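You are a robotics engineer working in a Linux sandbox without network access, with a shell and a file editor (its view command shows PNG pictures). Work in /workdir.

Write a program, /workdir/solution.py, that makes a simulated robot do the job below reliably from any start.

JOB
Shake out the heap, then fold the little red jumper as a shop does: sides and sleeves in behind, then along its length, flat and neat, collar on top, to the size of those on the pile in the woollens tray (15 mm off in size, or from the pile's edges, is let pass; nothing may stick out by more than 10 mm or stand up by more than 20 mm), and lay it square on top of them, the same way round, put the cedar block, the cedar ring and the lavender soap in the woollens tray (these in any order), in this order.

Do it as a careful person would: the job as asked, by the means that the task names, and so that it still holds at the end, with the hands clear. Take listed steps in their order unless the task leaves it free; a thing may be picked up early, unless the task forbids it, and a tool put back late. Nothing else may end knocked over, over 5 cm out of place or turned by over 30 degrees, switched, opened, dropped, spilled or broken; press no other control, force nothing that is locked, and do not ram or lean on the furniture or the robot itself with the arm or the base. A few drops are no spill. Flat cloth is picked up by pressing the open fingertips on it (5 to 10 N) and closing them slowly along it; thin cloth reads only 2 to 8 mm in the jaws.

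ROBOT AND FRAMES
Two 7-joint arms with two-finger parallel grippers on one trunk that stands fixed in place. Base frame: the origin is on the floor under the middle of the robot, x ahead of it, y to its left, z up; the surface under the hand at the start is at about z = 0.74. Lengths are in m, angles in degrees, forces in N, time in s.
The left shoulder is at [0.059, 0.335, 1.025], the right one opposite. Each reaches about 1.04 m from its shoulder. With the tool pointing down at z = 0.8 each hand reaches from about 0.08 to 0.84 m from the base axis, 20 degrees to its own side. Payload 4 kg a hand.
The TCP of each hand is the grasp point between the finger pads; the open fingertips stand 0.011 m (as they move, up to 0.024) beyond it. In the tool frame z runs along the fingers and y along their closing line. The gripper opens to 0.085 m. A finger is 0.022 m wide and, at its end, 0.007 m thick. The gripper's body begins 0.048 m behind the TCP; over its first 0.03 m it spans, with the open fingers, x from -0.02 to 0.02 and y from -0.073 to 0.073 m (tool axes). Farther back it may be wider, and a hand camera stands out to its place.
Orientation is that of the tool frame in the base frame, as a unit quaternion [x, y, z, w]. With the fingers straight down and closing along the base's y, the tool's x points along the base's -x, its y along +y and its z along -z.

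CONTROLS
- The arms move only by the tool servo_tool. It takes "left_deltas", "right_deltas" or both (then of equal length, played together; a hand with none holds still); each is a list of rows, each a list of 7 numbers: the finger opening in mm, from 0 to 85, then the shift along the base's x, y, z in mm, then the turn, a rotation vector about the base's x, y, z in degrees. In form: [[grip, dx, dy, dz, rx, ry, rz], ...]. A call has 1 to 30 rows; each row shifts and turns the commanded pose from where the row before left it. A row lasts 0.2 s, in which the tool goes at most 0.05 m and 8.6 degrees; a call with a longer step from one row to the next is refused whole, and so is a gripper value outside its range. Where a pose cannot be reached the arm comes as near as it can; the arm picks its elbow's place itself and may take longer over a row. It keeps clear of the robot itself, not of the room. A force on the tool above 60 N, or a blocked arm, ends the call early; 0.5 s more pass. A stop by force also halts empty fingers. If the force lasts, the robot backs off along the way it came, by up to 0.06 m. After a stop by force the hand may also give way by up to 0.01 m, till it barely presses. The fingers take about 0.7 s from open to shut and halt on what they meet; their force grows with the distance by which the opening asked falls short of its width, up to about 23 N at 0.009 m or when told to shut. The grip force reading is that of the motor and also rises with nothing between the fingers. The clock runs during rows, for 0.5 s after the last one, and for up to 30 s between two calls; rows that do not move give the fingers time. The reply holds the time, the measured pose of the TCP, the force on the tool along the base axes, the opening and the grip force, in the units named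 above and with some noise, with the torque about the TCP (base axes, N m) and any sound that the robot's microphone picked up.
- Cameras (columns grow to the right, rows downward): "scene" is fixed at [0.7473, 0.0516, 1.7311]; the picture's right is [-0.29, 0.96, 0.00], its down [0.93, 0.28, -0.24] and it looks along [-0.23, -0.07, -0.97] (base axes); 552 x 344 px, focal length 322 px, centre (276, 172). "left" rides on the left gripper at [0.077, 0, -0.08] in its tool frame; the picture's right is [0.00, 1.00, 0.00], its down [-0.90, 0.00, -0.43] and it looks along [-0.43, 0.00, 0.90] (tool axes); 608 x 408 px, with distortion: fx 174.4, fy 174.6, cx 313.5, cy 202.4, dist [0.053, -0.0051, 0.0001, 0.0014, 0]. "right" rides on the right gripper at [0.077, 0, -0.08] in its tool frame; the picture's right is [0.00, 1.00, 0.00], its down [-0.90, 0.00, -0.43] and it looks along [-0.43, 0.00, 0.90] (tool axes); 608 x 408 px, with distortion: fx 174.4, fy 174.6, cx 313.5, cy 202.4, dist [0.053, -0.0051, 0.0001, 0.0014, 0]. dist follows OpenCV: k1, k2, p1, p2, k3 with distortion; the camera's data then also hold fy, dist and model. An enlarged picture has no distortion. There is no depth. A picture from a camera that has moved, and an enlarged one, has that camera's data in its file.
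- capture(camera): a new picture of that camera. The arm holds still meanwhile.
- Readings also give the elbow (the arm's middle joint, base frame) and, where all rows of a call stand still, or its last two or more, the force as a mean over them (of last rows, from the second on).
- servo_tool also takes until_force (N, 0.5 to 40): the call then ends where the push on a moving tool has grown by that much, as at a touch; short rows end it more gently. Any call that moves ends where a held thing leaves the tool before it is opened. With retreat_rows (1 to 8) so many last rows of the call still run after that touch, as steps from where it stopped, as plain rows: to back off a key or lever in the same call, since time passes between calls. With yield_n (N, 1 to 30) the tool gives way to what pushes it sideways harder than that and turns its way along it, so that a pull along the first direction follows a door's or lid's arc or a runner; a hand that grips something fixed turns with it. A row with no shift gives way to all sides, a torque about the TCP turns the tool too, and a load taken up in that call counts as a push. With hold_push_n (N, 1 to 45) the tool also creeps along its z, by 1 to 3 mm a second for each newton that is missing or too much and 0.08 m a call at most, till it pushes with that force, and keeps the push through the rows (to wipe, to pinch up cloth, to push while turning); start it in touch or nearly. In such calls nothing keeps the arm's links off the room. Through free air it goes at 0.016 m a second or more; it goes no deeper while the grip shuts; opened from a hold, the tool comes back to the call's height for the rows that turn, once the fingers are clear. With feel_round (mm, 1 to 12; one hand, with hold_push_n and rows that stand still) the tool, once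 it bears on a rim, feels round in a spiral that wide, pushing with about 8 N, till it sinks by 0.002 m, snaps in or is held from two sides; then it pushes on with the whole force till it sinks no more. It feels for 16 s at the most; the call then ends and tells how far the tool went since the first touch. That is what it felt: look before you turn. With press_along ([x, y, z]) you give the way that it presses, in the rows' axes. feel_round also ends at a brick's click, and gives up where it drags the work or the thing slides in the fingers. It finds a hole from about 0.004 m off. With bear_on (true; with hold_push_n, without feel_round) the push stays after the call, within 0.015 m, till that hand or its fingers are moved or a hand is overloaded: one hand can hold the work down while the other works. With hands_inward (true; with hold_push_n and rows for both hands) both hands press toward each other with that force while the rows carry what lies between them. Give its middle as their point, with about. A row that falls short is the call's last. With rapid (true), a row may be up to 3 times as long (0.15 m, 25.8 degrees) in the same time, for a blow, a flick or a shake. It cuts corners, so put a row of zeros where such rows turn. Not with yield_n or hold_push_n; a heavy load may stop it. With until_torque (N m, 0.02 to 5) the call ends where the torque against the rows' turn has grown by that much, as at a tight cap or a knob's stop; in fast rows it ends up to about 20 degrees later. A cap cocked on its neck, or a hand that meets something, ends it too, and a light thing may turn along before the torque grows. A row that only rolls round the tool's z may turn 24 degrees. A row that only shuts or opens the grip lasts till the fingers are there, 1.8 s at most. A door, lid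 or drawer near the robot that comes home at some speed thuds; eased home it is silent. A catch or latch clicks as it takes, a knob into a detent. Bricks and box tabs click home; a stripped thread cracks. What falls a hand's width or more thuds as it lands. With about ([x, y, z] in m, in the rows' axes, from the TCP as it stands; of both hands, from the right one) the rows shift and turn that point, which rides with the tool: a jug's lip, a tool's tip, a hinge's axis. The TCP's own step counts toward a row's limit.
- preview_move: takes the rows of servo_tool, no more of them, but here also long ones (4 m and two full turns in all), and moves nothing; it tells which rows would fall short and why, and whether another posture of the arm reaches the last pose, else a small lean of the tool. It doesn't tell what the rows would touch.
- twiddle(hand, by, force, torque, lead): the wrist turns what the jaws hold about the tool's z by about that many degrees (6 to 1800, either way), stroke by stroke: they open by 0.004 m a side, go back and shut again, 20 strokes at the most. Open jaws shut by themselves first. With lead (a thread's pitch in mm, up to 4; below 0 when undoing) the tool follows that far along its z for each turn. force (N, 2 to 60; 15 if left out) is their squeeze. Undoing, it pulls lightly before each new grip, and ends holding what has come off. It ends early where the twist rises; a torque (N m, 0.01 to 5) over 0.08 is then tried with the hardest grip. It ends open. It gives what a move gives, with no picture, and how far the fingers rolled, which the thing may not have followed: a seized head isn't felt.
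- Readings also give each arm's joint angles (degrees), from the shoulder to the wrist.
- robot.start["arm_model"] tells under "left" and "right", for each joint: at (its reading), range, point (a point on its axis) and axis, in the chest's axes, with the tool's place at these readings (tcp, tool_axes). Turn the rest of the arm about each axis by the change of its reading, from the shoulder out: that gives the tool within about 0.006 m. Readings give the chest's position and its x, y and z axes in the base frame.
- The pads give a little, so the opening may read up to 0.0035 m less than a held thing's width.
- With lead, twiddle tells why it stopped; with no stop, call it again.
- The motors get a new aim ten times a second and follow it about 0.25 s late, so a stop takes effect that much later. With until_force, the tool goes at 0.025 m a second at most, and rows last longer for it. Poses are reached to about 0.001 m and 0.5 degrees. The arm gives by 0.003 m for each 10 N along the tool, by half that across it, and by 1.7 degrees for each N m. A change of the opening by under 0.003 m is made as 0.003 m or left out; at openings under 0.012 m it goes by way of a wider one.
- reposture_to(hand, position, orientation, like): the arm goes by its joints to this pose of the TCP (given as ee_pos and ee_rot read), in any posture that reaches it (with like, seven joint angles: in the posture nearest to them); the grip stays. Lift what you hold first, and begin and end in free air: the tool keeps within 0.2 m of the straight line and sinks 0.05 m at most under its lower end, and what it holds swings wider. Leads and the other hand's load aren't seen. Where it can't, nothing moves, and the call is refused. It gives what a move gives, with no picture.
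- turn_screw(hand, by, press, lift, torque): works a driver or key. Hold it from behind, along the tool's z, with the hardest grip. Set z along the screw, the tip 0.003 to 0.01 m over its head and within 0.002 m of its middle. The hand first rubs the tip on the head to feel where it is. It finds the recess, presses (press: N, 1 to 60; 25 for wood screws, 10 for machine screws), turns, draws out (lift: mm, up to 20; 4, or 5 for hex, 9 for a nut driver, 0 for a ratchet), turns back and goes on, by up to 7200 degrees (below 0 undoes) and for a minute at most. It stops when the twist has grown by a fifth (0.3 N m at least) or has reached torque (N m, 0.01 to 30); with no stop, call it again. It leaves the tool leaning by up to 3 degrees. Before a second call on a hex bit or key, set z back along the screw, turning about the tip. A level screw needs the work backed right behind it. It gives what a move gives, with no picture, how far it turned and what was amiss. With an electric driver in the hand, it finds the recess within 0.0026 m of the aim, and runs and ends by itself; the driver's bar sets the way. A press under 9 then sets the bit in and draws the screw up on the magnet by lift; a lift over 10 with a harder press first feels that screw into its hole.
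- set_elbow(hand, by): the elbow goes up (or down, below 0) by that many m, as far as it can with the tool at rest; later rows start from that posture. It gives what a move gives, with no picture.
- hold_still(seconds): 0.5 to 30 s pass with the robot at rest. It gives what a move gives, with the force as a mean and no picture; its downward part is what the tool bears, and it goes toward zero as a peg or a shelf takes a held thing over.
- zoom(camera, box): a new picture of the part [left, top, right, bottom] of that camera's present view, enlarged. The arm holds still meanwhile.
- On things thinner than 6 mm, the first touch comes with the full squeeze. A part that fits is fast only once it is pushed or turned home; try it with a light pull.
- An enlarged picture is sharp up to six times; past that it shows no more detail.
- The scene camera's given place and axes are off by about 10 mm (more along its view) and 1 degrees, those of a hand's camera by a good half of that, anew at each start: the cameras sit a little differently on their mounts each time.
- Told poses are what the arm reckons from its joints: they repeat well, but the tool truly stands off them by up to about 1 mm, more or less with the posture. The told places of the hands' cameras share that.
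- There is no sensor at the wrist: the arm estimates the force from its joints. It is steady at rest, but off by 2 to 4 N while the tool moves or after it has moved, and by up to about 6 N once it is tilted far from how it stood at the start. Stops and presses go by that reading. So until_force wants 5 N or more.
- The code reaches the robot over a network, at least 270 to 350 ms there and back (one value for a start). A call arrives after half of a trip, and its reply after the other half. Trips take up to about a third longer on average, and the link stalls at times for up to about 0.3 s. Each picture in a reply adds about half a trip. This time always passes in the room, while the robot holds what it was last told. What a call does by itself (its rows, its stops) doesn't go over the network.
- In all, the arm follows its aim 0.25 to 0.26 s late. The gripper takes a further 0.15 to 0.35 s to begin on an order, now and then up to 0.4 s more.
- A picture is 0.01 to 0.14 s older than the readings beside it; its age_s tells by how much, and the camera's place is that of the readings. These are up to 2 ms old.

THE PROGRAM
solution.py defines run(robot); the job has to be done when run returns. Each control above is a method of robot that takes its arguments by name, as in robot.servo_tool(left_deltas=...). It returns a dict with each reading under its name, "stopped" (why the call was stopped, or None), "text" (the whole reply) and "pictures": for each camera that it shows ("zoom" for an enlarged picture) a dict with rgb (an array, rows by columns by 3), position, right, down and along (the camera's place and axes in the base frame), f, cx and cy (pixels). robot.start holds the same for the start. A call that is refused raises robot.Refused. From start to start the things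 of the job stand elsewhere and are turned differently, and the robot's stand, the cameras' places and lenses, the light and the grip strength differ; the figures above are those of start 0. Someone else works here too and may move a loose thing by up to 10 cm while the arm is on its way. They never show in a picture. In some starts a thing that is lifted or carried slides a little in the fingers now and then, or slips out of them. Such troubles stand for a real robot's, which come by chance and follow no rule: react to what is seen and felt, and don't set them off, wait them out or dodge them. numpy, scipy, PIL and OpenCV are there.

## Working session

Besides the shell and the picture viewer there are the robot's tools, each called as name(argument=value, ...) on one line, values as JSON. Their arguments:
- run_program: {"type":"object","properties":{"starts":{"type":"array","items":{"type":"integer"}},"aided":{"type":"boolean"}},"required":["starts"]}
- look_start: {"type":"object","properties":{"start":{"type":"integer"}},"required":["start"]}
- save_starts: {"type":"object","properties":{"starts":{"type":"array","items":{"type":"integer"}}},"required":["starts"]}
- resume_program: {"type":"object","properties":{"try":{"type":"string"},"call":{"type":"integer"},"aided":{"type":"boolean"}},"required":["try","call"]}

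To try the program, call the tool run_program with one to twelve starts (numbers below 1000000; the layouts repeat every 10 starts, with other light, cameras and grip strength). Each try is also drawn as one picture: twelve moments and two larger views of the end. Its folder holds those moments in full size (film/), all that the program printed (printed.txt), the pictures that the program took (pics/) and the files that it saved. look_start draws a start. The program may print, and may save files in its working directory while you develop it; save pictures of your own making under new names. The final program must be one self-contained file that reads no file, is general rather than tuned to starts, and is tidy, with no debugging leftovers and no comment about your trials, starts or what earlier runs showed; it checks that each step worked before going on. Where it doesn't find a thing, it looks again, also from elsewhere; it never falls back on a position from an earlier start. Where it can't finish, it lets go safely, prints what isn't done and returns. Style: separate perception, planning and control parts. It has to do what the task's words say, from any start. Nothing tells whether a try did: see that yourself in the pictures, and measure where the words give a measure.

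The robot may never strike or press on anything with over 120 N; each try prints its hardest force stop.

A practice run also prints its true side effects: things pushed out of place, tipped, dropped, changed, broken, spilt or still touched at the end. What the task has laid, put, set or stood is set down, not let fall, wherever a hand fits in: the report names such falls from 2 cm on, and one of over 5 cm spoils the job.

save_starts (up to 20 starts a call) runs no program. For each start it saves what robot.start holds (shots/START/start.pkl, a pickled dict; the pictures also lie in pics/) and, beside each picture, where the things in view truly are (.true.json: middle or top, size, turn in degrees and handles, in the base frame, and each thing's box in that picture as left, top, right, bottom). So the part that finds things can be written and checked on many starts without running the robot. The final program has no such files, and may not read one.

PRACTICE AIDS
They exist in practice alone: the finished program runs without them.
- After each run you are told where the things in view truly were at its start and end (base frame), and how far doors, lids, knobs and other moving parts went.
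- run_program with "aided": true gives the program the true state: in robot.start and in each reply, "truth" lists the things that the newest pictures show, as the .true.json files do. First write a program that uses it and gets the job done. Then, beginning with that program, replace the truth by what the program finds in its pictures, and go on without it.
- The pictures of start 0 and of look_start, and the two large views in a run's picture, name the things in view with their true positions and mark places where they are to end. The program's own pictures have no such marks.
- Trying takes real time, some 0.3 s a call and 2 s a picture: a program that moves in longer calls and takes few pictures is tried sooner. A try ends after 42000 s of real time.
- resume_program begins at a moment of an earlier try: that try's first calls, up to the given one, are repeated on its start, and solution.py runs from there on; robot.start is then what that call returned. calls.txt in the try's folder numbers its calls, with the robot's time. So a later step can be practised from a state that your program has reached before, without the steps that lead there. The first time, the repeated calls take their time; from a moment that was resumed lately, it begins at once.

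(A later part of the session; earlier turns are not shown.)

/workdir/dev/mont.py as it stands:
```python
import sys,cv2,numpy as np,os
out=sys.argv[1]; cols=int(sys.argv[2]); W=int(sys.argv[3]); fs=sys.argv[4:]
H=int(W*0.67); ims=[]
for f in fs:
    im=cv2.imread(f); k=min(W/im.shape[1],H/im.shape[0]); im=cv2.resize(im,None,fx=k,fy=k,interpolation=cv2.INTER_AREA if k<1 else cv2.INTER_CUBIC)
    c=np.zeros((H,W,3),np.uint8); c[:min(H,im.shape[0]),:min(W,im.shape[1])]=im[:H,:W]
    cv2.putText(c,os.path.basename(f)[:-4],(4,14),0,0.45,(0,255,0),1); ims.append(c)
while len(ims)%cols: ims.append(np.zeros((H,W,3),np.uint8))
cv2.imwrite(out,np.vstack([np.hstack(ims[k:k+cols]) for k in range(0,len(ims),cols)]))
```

run_program(starts=[0,1,3,4,11,13,14,16])

```text
start 0: the program ran to its end; ended at 72 s after 37 calls; force stops 0; side effects: none; picture: runs/005_start0/film.png
truly, at the start (base frame, m): little red jumper middle [0.471, -0.312, 0.764], its own corners (two of the hem, then the upper outer ends) [[0.484, -0.216, 0.745], [0.559, -0.398, 0.743], [0.496, -0.355, 0.748], [0.416, -0.318, 0.743]], the middle of its top edge [0.537, -0.288, 0.741], 20% lying open; cedar block middle [0.666, 0.179, 0.75], turned -82.0 degrees; woollens tray top [0.415, 0.075, 0.745], turned -88.0 degrees; cedar ring middle [0.631, -0.098, 0.748], turned 74.0 degrees; lavender soap middle [0.717, -0.227, 0.75], turned -65.0 degrees; folded jumper middle [0.435, 0.045, 0.783], turned -87.0 degrees; folded jumper middle [0.439, 0.053, 0.758], turned -90.0 degrees; woollens tray middle [0.415, 0.075, 0.751], turned -88.0 degrees
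truly, at the end (base frame, m): little red jumper middle [0.471, -0.312, 0.764], its own corners (two of the hem, then the upper outer ends) [[0.484, -0.216, 0.745], [0.559, -0.398, 0.743], [0.496, -0.355, 0.748], [0.416, -0.318, 0.743]], the middle of its top edge [0.537, -0.288, 0.741], 20% lying open; cedar block middle [0.666, 0.179, 0.75], turned -82.0 degrees; woollens tray top [0.415, 0.075, 0.745], turned -88.0 degrees; cedar ring middle [0.631, -0.098, 0.748], turned 74.0 degrees; lavender soap middle [0.717, -0.227, 0.75], turned -65.0 degrees; folded jumper middle [0.435, 0.045, 0.783], turned -87.0 degrees; folded jumper middle [0.439, 0.053, 0.758], turned -90.0 degrees; woollens tray middle [0.415, 0.075, 0.751], turned -88.0 degrees

start 1: the program ran to its end; ended at 74 s after 38 calls; force stops 0; side effects: none; picture: runs/005_start1/film.png
truly, at the start (base frame, m): little red jumper middle [0.471, -0.312, 0.764], its own corners (two of the hem, then the upper outer ends) [[0.484, -0.216, 0.745], [0.559, -0.398, 0.743], [0.496, -0.355, 0.748], [0.416, -0.318, 0.743]], the middle of its top edge [0.537, -0.288, 0.741], 20% lying open; cedar block middle [0.66, 0.085, 0.75], turned -47.0 degrees; woollens tray top [0.418, 0.028, 0.745], turned -93.0 degrees; cedar ring middle [0.698, -0.065, 0.748], turned 66.0 degrees; lavender soap middle [0.693, 0.004, 0.75], turned -81.0 degrees; folded jumper middle [0.435, -0.004, 0.783], turned -92.0 degrees; folded jumper middle [0.444, 0.004, 0.758], turned -95.0 degrees; woollens tray middle [0.418, 0.028, 0.751], turned -93.0 degrees
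truly, at the end (base frame, m): little red jumper middle [0.471, -0.312, 0.764], its own corners (two of the hem, then the upper outer ends) [[0.484, -0.216, 0.745], [0.559, -0.398, 0.743], [0.496, -0.355, 0.748], [0.416, -0.318, 0.743]], the middle of its top edge [0.537, -0.288, 0.741], 20% lying open; cedar block middle [0.66, 0.085, 0.75], turned -47.0 degrees; woollens tray top [0.418, 0.028, 0.745], turned -93.0 degrees; cedar ring middle [0.698, -0.065, 0.748], turned 66.0 degrees; lavender soap middle [0.693, 0.004, 0.75], turned -81.0 degrees; folded jumper middle [0.435, -0.004, 0.783], turned -92.0 degrees; folded jumper middle [0.444, 0.004, 0.758], turned -95.0 degrees; woollens tray middle [0.418, 0.028, 0.751], turned -93.0 degrees
truly, parts that move: light switch rocker turns from -7 (shut) to 7 (open) degrees: 7 at the start, 7 to 7 on the way, 7 at the end

start 3: the program ran to its end; ended at 78 s after 38 calls; force stops 0; side effects: none; picture: runs/005_start3/film.png
truly, at the start (base frame, m): little red jumper middle [0.464, -0.33, 0.763], its own corners (two of the hem, then the upper outer ends) [[0.377, -0.369, 0.742], [0.375, -0.301, 0.743], [0.463, -0.256, 0.753], [0.527, -0.364, 0.745]], the middle of its top edge [0.486, -0.276, 0.742], 20% lying open; cedar block middle [0.713, 0.145, 0.75], turned -75.0 degrees; woollens tray top [0.429, 0.034, 0.745], turned -88.0 degrees; cedar ring middle [0.747, -0.148, 0.748], turned 127.0 degrees; lavender soap middle [0.632, -0.105, 0.75], turned -85.0 degrees; folded jumper middle [0.449, 0.005, 0.783], turned -87.0 degrees; folded jumper middle [0.453, 0.013, 0.758], turned -90.0 degrees; woollens tray middle [0.429, 0.034, 0.751], turned -88.0 degrees
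truly, at the end (base frame, m): little red jumper middle [0.464, -0.33, 0.763], its own corners (two of the hem, then the upper outer ends) [[0.377, -0.369, 0.742], [0.375, -0.301, 0.743], [0.463, -0.256, 0.753], [0.527, -0.364, 0.745]], the middle of its top edge [0.486, -0.276, 0.742], 20% lying open; cedar block middle [0.713, 0.145, 0.75], turned -75.0 degrees; woollens tray top [0.429, 0.034, 0.745], turned -88.0 degrees; cedar ring middle [0.747, -0.148, 0.748], turned 127.0 degrees; lavender soap middle [0.632, -0.105, 0.75], turned -85.0 degrees; folded jumper middle [0.449, 0.005, 0.783], turned -87.0 degrees; folded jumper middle [0.453, 0.013, 0.758], turned -90.0 degrees; woollens tray middle [0.429, 0.034, 0.751], turned -88.0 degrees

start 4: the program ran to its end; ended at 72 s after 38 calls; force stops 0; side effects: none; picture: runs/005_start4/film.png
truly, at the start (base frame, m): little red jumper middle [0.464, -0.33, 0.763], its own corners (two of the hem, then the upper outer ends) [[0.377, -0.369, 0.742], [0.375, -0.301, 0.743], [0.463, -0.256, 0.753], [0.527, -0.364, 0.745]], the middle of its top edge [0.486, -0.276, 0.742], 20% lying open; cedar block middle [0.733, 0.167, 0.75], turned -85.0 degrees; woollens tray top [0.412, 0.092, 0.745], turned -91.0 degrees; cedar ring middle [0.624, 0.024, 0.748], turned 102.0 degrees; lavender soap middle [0.7, -0.191, 0.75], turned -79.0 degrees; folded jumper middle [0.43, 0.061, 0.783], turned -89.0 degrees; folded jumper middle [0.437, 0.069, 0.758], turned -92.0 degrees; woollens tray middle [0.412, 0.092, 0.751], turned -91.0 degrees
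truly, at the end (base frame, m): little red jumper middle [0.464, -0.33, 0.763], its own corners (two of the hem, then the upper outer ends) [[0.377, -0.369, 0.742], [0.375, -0.301, 0.743], [0.463, -0.256, 0.753], [0.527, -0.364, 0.745]], the middle of its top edge [0.486, -0.276, 0.742], 20% lying open; cedar block middle [0.733, 0.167, 0.75], turned -85.0 degrees; woollens tray top [0.412, 0.092, 0.745], turned -91.0 degrees; cedar ring middle [0.624, 0.024, 0.748], turned 102.0 degrees; lavender soap middle [0.7, -0.191, 0.75], turned -79.0 degrees; folded jumper middle [0.43, 0.061, 0.783], turned -89.0 degrees; folded jumper middle [0.437, 0.069, 0.758], turned -92.0 degrees; woollens tray middle [0.412, 0.092, 0.751], turned -91.0 degrees

start 11: the program ran to its end; ended at 80 s after 39 calls; force stops 0; side effects: none; picture: runs/005_start11/film.png
truly, at the start (base frame, m): little red jumper middle [0.471, -0.312, 0.764], its own corners (two of the hem, then the upper outer ends) [[0.484, -0.216, 0.745], [0.559, -0.398, 0.743], [0.496, -0.355, 0.748], [0.416, -0.318, 0.743]], the middle of its top edge [0.537, -0.288, 0.741], 20% lying open; cedar block middle [0.66, 0.085, 0.75], turned -47.0 degrees; woollens tray top [0.418, 0.028, 0.745], turned -93.0 degrees; cedar ring middle [0.698, -0.065, 0.748], turned 66.0 degrees; lavender soap middle [0.693, 0.004, 0.75], turned -81.0 degrees; folded jumper middle [0.435, -0.004, 0.783], turned -92.0 degrees; folded jumper middle [0.444, 0.004, 0.758], turned -95.0 degrees; woollens tray middle [0.418, 0.028, 0.751], turned -93.0 degrees
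truly, at the end (base frame, m): little red jumper middle [0.471, -0.312, 0.764], its own corners (two of the hem, then the upper outer ends) [[0.484, -0.216, 0.745], [0.559, -0.398, 0.743], [0.496, -0.355, 0.748], [0.416, -0.318, 0.743]], the middle of its top edge [0.537, -0.288, 0.741], 20% lying open; cedar block middle [0.66, 0.085, 0.75], turned -47.0 degrees; woollens tray top [0.418, 0.028, 0.745], turned -93.0 degrees; cedar ring middle [0.698, -0.065, 0.748], turned 66.0 degrees; lavender soap middle [0.693, 0.004, 0.75], turned -81.0 degrees; folded jumper middle [0.435, -0.004, 0.783], turned -92.0 degrees; folded jumper middle [0.444, 0.004, 0.758], turned -95.0 degrees; woollens tray middle [0.418, 0.028, 0.751], turned -93.0 degrees

start 13: the program ran to its end; ended at 75 s after 38 calls; force stops 0; side effects: none; picture: runs/005_start13/film.png
truly, at the start (base frame, m): little red jumper middle [0.464, -0.33, 0.763], its own corners (two of the hem, then the upper outer ends) [[0.377, -0.369, 0.742], [0.375, -0.301, 0.743], [0.463, -0.256, 0.753], [0.527, -0.364, 0.745]], the middle of its top edge [0.486, -0.276, 0.742], 20% lying open; cedar block middle [0.713, 0.145, 0.75], turned -75.0 degrees; woollens tray top [0.429, 0.034, 0.745], turned -88.0 degrees; cedar ring middle [0.747, -0.148, 0.748], turned 127.0 degrees; lavender soap middle [0.632, -0.105, 0.75], turned -85.0 degrees; folded jumper middle [0.449, 0.005, 0.783], turned -87.0 degrees; folded jumper middle [0.453, 0.013, 0.758], turned -90.0 degrees; woollens tray middle [0.429, 0.034, 0.751], turned -88.0 degrees
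truly, at the end (base frame, m): little red jumper middle [0.464, -0.33, 0.763], its own corners (two of the hem, then the upper outer ends) [[0.377, -0.369, 0.742], [0.375, -0.301, 0.743], [0.463, -0.256, 0.753], [0.527, -0.364, 0.745]], the middle of its top edge [0.486, -0.276, 0.742], 20% lying open; cedar block middle [0.713, 0.145, 0.75], turned -75.0 degrees; woollens tray top [0.429, 0.034, 0.745], turned -88.0 degrees; cedar ring middle [0.747, -0.148, 0.748], turned 127.0 degrees; lavender soap middle [0.632, -0.105, 0.75], turned -85.0 degrees; folded jumper middle [0.449, 0.005, 0.783], turned -87.0 degrees; folded jumper middle [0.453, 0.013, 0.758], turned -90.0 degrees; woollens tray middle [0.429, 0.034, 0.751], turned -88.0 degrees

start 14: the program ran to its end; ended at 77 s after 39 calls; force stops 0; side effects: none; picture: runs/005_start14/film.png
truly, at the start (base frame, m): little red jumper middle [0.464, -0.33, 0.763], its own corners (two of the hem, then the upper outer ends) [[0.377, -0.369, 0.742], [0.375, -0.301, 0.743], [0.463, -0.256, 0.753], [0.527, -0.364, 0.745]], the middle of its top edge [0.486, -0.276, 0.742], 20% lying open; cedar block middle [0.733, 0.167, 0.75], turned -85.0 degrees; woollens tray top [0.412, 0.092, 0.745], turned -91.0 degrees; cedar ring middle [0.624, 0.024, 0.748], turned 102.0 degrees; lavender soap middle [0.7, -0.191, 0.75], turned -79.0 degrees; folded jumper middle [0.43, 0.061, 0.783], turned -89.0 degrees; folded jumper middle [0.437, 0.069, 0.758], turned -92.0 degrees; woollens tray middle [0.412, 0.092, 0.751], turned -91.0 degrees
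truly, at the end (base frame, m): little red jumper middle [0.464, -0.33, 0.763], its own corners (two of the hem, then the upper outer ends) [[0.377, -0.369, 0.742], [0.375, -0.301, 0.743], [0.463, -0.256, 0.753], [0.527, -0.364, 0.745]], the middle of its top edge [0.486, -0.276, 0.742], 20% lying open; cedar block middle [0.733, 0.167, 0.75], turned -85.0 degrees; woollens tray top [0.412, 0.092, 0.745], turned -91.0 degrees; cedar ring middle [0.624, 0.024, 0.748], turned 102.0 degrees; lavender soap middle [0.7, -0.191, 0.75], turned -79.0 degrees; folded jumper middle [0.43, 0.061, 0.783], turned -89.0 degrees; folded jumper middle [0.437, 0.069, 0.758], turned -92.0 degrees; woollens tray middle [0.412, 0.092, 0.751], turned -91.0 degrees
truly, parts that move: light switch rocker turns from -7 (shut) to 7 (open) degrees: 7 at the start, 7 to 7 on the way, 7 at the end

start 16: the program ran to its end; ended at 76 s after 39 calls; force stops 0; side effects: none; picture: runs/005_start16/film.png
truly, at the start (base frame, m): little red jumper middle [0.459, -0.317, 0.764], its own corners (two of the hem, then the upper outer ends) [[0.446, -0.414, 0.745], [0.371, -0.232, 0.743], [0.435, -0.275, 0.748], [0.514, -0.312, 0.743]], the middle of its top edge [0.393, -0.341, 0.741], 20% lying open; cedar block middle [0.639, 0.174, 0.75], turned -99.0 degrees; woollens tray top [0.429, 0.065, 0.745], turned -85.0 degrees; cedar ring middle [0.694, 0.072, 0.748], turned 86.0 degrees; lavender soap middle [0.692, -0.176, 0.75], turned -76.0 degrees; folded jumper middle [0.451, 0.037, 0.783], turned -84.0 degrees; folded jumper middle [0.453, 0.049, 0.758], turned -86.0 degrees; woollens tray middle [0.429, 0.065, 0.751], turned -85.0 degrees
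truly, at the end (base frame, m): little red jumper middle [0.459, -0.317, 0.764], its own corners (two of the hem, then the upper outer ends) [[0.446, -0.414, 0.745], [0.371, -0.232, 0.743], [0.435, -0.275, 0.748], [0.514, -0.312, 0.743]], the middle of its top edge [0.393, -0.341, 0.741], 20% lying open; cedar block middle [0.639, 0.174, 0.75], turned -99.0 degrees; woollens tray top [0.429, 0.065, 0.745], turned -85.0 degrees; cedar ring middle [0.694, 0.072, 0.748], turned 86.0 degrees; lavender soap middle [0.692, -0.176, 0.75], turned -76.0 degrees; folded jumper middle [0.451, 0.037, 0.783], turned -84.0 degrees; folded jumper middle [0.453, 0.049, 0.758], turned -86.0 degrees; woollens tray middle [0.429, 0.065, 0.751], turned -85.0 degrees
```

```bash
cd /workdir/runs; for s in 0 3 11 1; do echo == $s; sed -n '/variant/,$p' 005_start$s/log.txt; done; head -50 005_start0/log.txt
```

```text
== 0
variant 0
[32] servo n11 8s t=66.9 L[0.419,-0.201,0.872] w85.1 F[-1.7,-1.4,-1.4] q[59,44,16,79,-34,47,-117] R[0.419,-0.4,0.87] w85.1 F[-1.0,0.1,1.6] q[3,32,42,113,-42,63,-28]
outer cams, lean 20 0.1 None
[33] servo n1 2s t=68.0 L[0.42,-0.22,0.871] w85.1 F[-1.9,-0.4,-1.3] q[60,46,17,76,-34,49,-119] R[0.419,-0.38,0.87] w85.1 F[0.4,-1.8,-0.5] q[6,31,42,115,-43,62,-30]
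outer cams, lean 20 0.08 None
[34] servo n1 3s t=69.1 L[0.419,-0.24,0.872] w85.1 F[-1.8,-0.1,-1.3] q[61,48,18,71,-34,51,-122] R[0.42,-0.36,0.87] w85.1 F[-0.3,-1.9,0.7] q[9,30,41,116,-43,60,-32]
outer cams, lean 20 0.06 None
[35] servo n1 3s t=70.2 L[0.42,-0.255,0.871] w85.1 F[-2.3,-0.3,-0.6] q[62,49,18,68,-33,52,-123] R[0.42,-0.345,0.87] w85.1 F[-1.2,-1.8,-0.1] q[11,29,41,117,-44,59,-33]
outer cams, lean 20 0.045 None
[36] servo n1 2s t=71.4 L[0.419,-0.27,0.871] w85.1 F[-1.2,-0.5,-1.7] q[62,51,18,65,-33,54,-125] R[0.42,-0.329,0.871] w85.1 F[-0.2,-2.1,0.0] q[13,28,40,118,-44,58,-35]
outer cams, lean 20 0.03 None
[37] capture scene
real 179
== 3
variant 1
[32] servo n12 9s t=70.4 L[0.42,-0.179,0.87] w85.2 F[-0.5,0.2,0.7] q[29,43,-26,91,-8,27,51] R[0.419,-0.422,0.87] w85.2 F[-0.3,2.9,0.3] q[-32,33,4,106,-30,63,145]
inner cams, lean 30 0.12 None
[33] servo n1 5s t=72.2 L[0.419,-0.201,0.869] w85.2 F[-1.3,0.4,1.4] q[32,44,-24,88,-7,28,49] R[0.419,-0.402,0.87] w85.2 F[0.0,1.7,-0.1] q[-31,32,3,108,-31,61,144]
inner cams, lean 30 0.1 None
[34] servo n1 4s t=74.0 L[0.42,-0.22,0.87] w85.2 F[-0.6,2.1,-0.1] q[34,46,-23,84,-7,30,48] R[0.419,-0.381,0.87] w85.2 F[1.8,1.0,-1.0] q[-29,31,2,110,-32,59,142]
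inner cams, lean 30 0.08 None
[35] servo n1 3s t=75.1 L[0.419,-0.23,0.87] w85.2 F[-0.2,0.7,0.5] q[36,46,-23,83,-7,30,47] R[0.418,-0.372,0.87] w85.2 F[1.5,0.6,-0.3] q[-28,31,1,111,-32,58,142]
inner cams, lean 30 0.07 None
[36] servo n1 3s t=76.3 L[0.42,-0.24,0.87] w85.2 F[0.3,-0.1,0.8] q[37,47,-22,81,-6,31,46] R[0.419,-0.361,0.87] w85.2 F[0.7,-0.2,-0.5] q[-27,30,1,112,-32,57,141]
inner cams, lean 30 0.06 None
[37] servo n1 3s t=77.4 L[0.419,-0.255,0.871] w85.2 F[0.0,-0.1,1.6] q[39,48,-21,78,-6,32,45] R[0.418,-0.347,0.87] w85.2 F[-0.1,1.1,-0.8] q[-26,30,0,114,-33,56,140]
inner cams, lean 30 0.045 None
[38] capture scene
real 206
== 11
variant 2
[32] servo n11 9s t=68.3 L[0.429,-0.13,0.869] w85.1 F[-1.9,-0.3,-0.3] q[61,41,19,83,-19,49,-126] R[0.43,-0.309,0.87] w85.1 F[-0.9,0.1,-1.1] q[24,23,37,122,-35,41,-53]
line 90 None
[33] servo n4 5s t=70.7 L[0.474,-0.142,0.869] w85.1 F[-1.5,-2.6,1.5] q[53,45,11,74,-13,52,-99] R[0.385,-0.298,0.87] w85.1 F[0.4,0.2,1.7] q[34,19,46,130,-38,40,-80]
line 60 None
[34] servo n4 5s t=72.4 L[0.507,-0.174,0.869] w85.1 F[-0.4,-0.6,2.4] q[49,51,4,60,-7,59,-74] R[0.352,-0.265,0.87] w85.1 F[-1.0,1.2,-1.5] q[49,17,55,135,-39,37,-114]
line 30 None
[35] servo n4 4s t=74.2 L[0.52,-0.22,0.868] w85.1 F[-1.2,-0.2,0.9] q[48,58,-2,46,-1,66,-49] R[0.34,-0.22,0.87] w85.1 F[-1.2,1.0,1.1] q[64,18,62,136,-42,38,-149]
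line 0 None
[36] servo n2 4s t=76.2 L[0.518,-0.244,0.87] w85.1 F[0.5,-2.2,1.6] q[49,62,-4,37,2,71,-36] R[0.343,-0.197,0.87] w85.1 F[-1.1,0.8,0.5] q[70,21,66,134,-45,40,-165]
line -15 None
[37] servo n2 4s t=77.5 L[0.508,-0.265,0.868] w85.1 F[-1.3,-2.5,1.0] q[51,63,-6,35,4,71,-24] R[0.353,-0.175,0.87] w85.1 F[-1.8,-0.1,-0.7] q[77,30,76,132,-53,48,-175]
line -30 None
[38] servo n2 4s t=79.4 L[0.492,-0.284,0.87] w85.1 F[-2.4,-0.4,0.8] q[51,64,-14,35,12,70,-13] R[0.367,-0.157,0.87] w85.1 F[0.0,0.4,-0.2] q[80,58,102,128,-67,82,-176]
line -45 None
[39] capture scene
real 217
== 1
variant 3
[32] servo n11 8s t=66.9 L[0.43,-0.13,0.87] w85.3 F[0.3,-0.1,1.7] q[61,41,18,83,-19,49,-127] R[0.43,-0.31,0.871] w85.3 F[3.9,-0.1,-1.3] q[19,25,33,116,-32,49,-56]
line 90 None
[33] servo n4 4s t=68.5 L[0.384,-0.142,0.87] w85.3 F[-0.4,1.8,1.7] q[71,40,27,88,-25,48,-156] R[0.476,-0.298,0.871] w85.3 F[2.6,-0.9,-2.7] q[16,29,26,108,-29,51,-32]
line 120 None
[34] servo n2 3s t=69.7 L[0.366,-0.157,0.871] w85.3 F[0.3,1.0,2.0] q[77,41,33,87,-30,50,-170] R[0.493,-0.283,0.87] w85.3 F[1.4,-1.3,-1.7] q[14,30,22,105,-27,51,-22]
line 135 None
[35] servo n2 3s t=71.0 L[0.352,-0.175,0.871] w85.3 F[-0.1,0.0,3.0] q[89,48,54,86,-47,59,-176] R[0.508,-0.265,0.871] w85.3 F[2.3,-1.7,-2.8] q[14,31,18,102,-25,51,-12]
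line 150 None
[36] servo n2 4s t=72.7 L[0.344,-0.192,0.871] w85.3 F[0.2,-0.1,1.6] q[98,75,98,83,-83,93,-176] R[0.518,-0.244,0.87] w85.3 F[2.4,-2.1,-1.6] q[14,32,14,100,-23,51,-2]
     text: left hand out of reach, approached as far as the arm can: row 2 (row 2: joint 7 at its end (1 is at the shoulder); short by 0.005 m and 3.0 degrees)
line 165 None
[37] servo n2 3s t=73.7 L[0.345,-0.192,0.871] w85.3 F[0.4,0.3,2.0] q[98,75,98,83,-83,93,-176] R[0.519,-0.232,0.87] w85.3 F[2.3,-1.3,-0.1] q[14,32,12,99,-22,50,3]
     text: left hand out of reach, approached as far as the arm can: row 1 (row 1: joint 7 at its end (1 is at the shoulder); short by 0.014 m and 8.0 degrees)
     SHORT {'left': (array([ 0.34, -0.22,  0.87]), 17.9), 'right': (array([ 0.52, -0.22,  0.87]), 7.7)}
line 180 fell short
[38] capture scene
real 196
[1] repos n0 20s t=9.0 R[0.441,-0.33,1.08] w85.1 F[-0.4,-0.1,-0.2] q[-49,22,-70,88,21,85,-21]
[2] repos n0 22s t=18.7 L[0.44,0.33,1.08] w85.1 F[-1.5,-1.8,0.2] q[-41,16,-54,88,13,82,-13]
[3] servo n1r 4s t=20.1 R[0.379,-0.42,1.1] w85.1 F[0.3,0.6,-0.2] q[-81,14,-79,92,13,85,0]
[4] servo n4r 4s t=21.8 L[0.58,0.08,1.12] w85.1 F[-1.3,-0.9,-1.9] q[9,37,-47,50,34,94,-43]
[5] capture left
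[6] servo n3r 4s t=23.9 L[0.619,0.05,0.93] w85.1 F[-1.3,-0.5,-1.2] q[10,46,-41,72,43,64,-56]
[7] capture left
[8] servo n5r 7s t=27.2 L[0.62,0.16,1.001] w85.1 F[-1.4,-0.4,-0.1] q[-19,60,-85,61,50,90,46]
[9] capture left
[10] servo n9r 8s t=31.3 L[0.6,-0.0,0.981] w85.1 F[-1.1,-0.7,-0.2] q[60,45,54,67,-32,69,-103]
[11] capture left
[12] servo n3r 4s t=33.4 L[0.64,0.101,0.981] w85.1 F[-1.8,-1.4,-2.2] q[49,48,60,64,-40,78,-138]
[13] capture left
[14] servo n7r 6s t=36.7 L[0.359,0.04,1.121] w85.1 F[-2.4,-0.5,-0.7] q[47,14,4,76,-1,90,-43]
[15] capture left
[16] zoom left
[17] servo n4r 6s t=40.4 L[0.381,0.418,1.101] w85.1 F[-3.5,-0.2,-0.7] q[11,2,28,94,-1,84,17]
[18] servo n6r 7s t=43.4 R[0.579,-0.081,1.12] w85.1 F[-1.1,0.5,-0.7] q[6,39,-55,51,39,95,-46]
[19] capture right
[20] servo n3r 5s t=46.1 R[0.619,-0.05,0.93] w85.1 F[-0.2,-1.2,0.1] q[6,48,-49,73,49,66,-60]
[21] capture right
[22] servo n5r 6s t=49.3 R[0.619,-0.16,1.001] w85.1 F[-0.6,0.5,0.9] q[-19,60,-85,61,50,90,45]
[23] capture right
[24] servo n9r 8s t=53.4 R[0.6,0.0,0.981] w85.1 F[-1.0,-0.3,-0.8] q[61,45,53,67,-31,68,-104]
[25] capture right
[26] servo n3r 4s t=55.4 R[0.639,-0.099,0.98] w85.1 F[-0.3,-0.3,-1.2] q[49,48,60,64,-40,78,-139]
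[27] capture right
[28] servo n7r 7s t=59.1 R[0.36,0.04,1.12] w85.1 F[-0.5,0.5,0.0] q[55,22,7,65,-3,93,-49]
[29] capture right
[30] zoom right
[31] servo n5r 7s t=63.1 L[0.38,0.098,1.101] w85.1 F[-1.9,-1.9,-1.0] q[43,11,9,84,-2,85,-34] R[0.42,-0.448,1.1] w85.1 F[-1.0,-1.2,-0.3] q[9,9,34,88,-6,85,24]
variant 0
[32] servo n11 8s t=66.9 L[0.419,-0.201,0.872] w85.1 F[-1.7,-1.4,-1.4] q[59,44,16,79,-34,47,-117] R[0.419,-0.4,0.87] w85.1 F[-1.0,0.1,1.6] q[3,32,42,113,-42,63,-28]
outer cams, lean 20 0.1 None
[33] servo n1 2s t=68.0 L[0.42,-0.22,0.871] w85.1 F[-1.9,-0.4,-1.3] q[60,46,17,76,-34,49,-119] R[0.419,-0.38,0.87] w85.1 F[0.4,-1.8,-0.5] q[6,31,42,115,-43,62,-30]
outer cams, lean 20 0.08 None
[34] servo n1 3s t=69.1 L[0.419,-0.24,0.872] w85.1 F[-1.8,-0.1,-1.3] q[61,48,18,71,-34,51,-122] R[0.42,-0.36,0.87] w85.1 F[-0.3,-1.9,0.7] q[9,30,41,116,-43,60,-32]
outer cams, lean 20 0.06 None
[35] servo n1 3s t=70.2 L[0.42,-0.255,0.871] w85.1 F[-2.3,-0.3,-0.6] q[62,49,18,68,-33,52,-123] R[0.42,-0.345,0.87] w85.1 F[-1.2,-1.8,-0.1] q[11,29,41,117,-44,59,-33]
outer cams, lean 20 0.045 None
[36] servo n1 2s t=71.4 L[0.419,-0.27,0.871] w85.1 F[-1.2,-0.5,-1.7] q[62,51,18,65,-33,54,-125] R[0.42,-0.329,0.871] w85.1 F[-0.2,-2.1,0.0] q[13,28,40,118,-44,58,-35]
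outer cams, lean 20 0.03 None
[37] capture scene
real 179
```

```bash
cd /workdir; ls runs/005_start0/pics; python3 dev/mont.py dev/m.png 4 480 runs/005_start0/pics/*.png
```

```text
000_left.json
000_left.png
000_right.json
000_right.png
000_scene.json
000_scene.png
007_left.json
007_left.png
010_left.json
010_left.png
012_left.json
012_left.png
015_left.json
015_left.png
017_left.json
017_left.png
020_left.json
020_left.png
021_zoom.json
021_zoom.png
025_right.json
025_right.png
027_right.json
027_right.png
030_right.json
030_right.png
032_right.json
032_right.png
035_right.json
035_right.png
037_right.json
037_right.png
038_zoom.json
038_zoom.png
047_scene.json
047_scene.png
```

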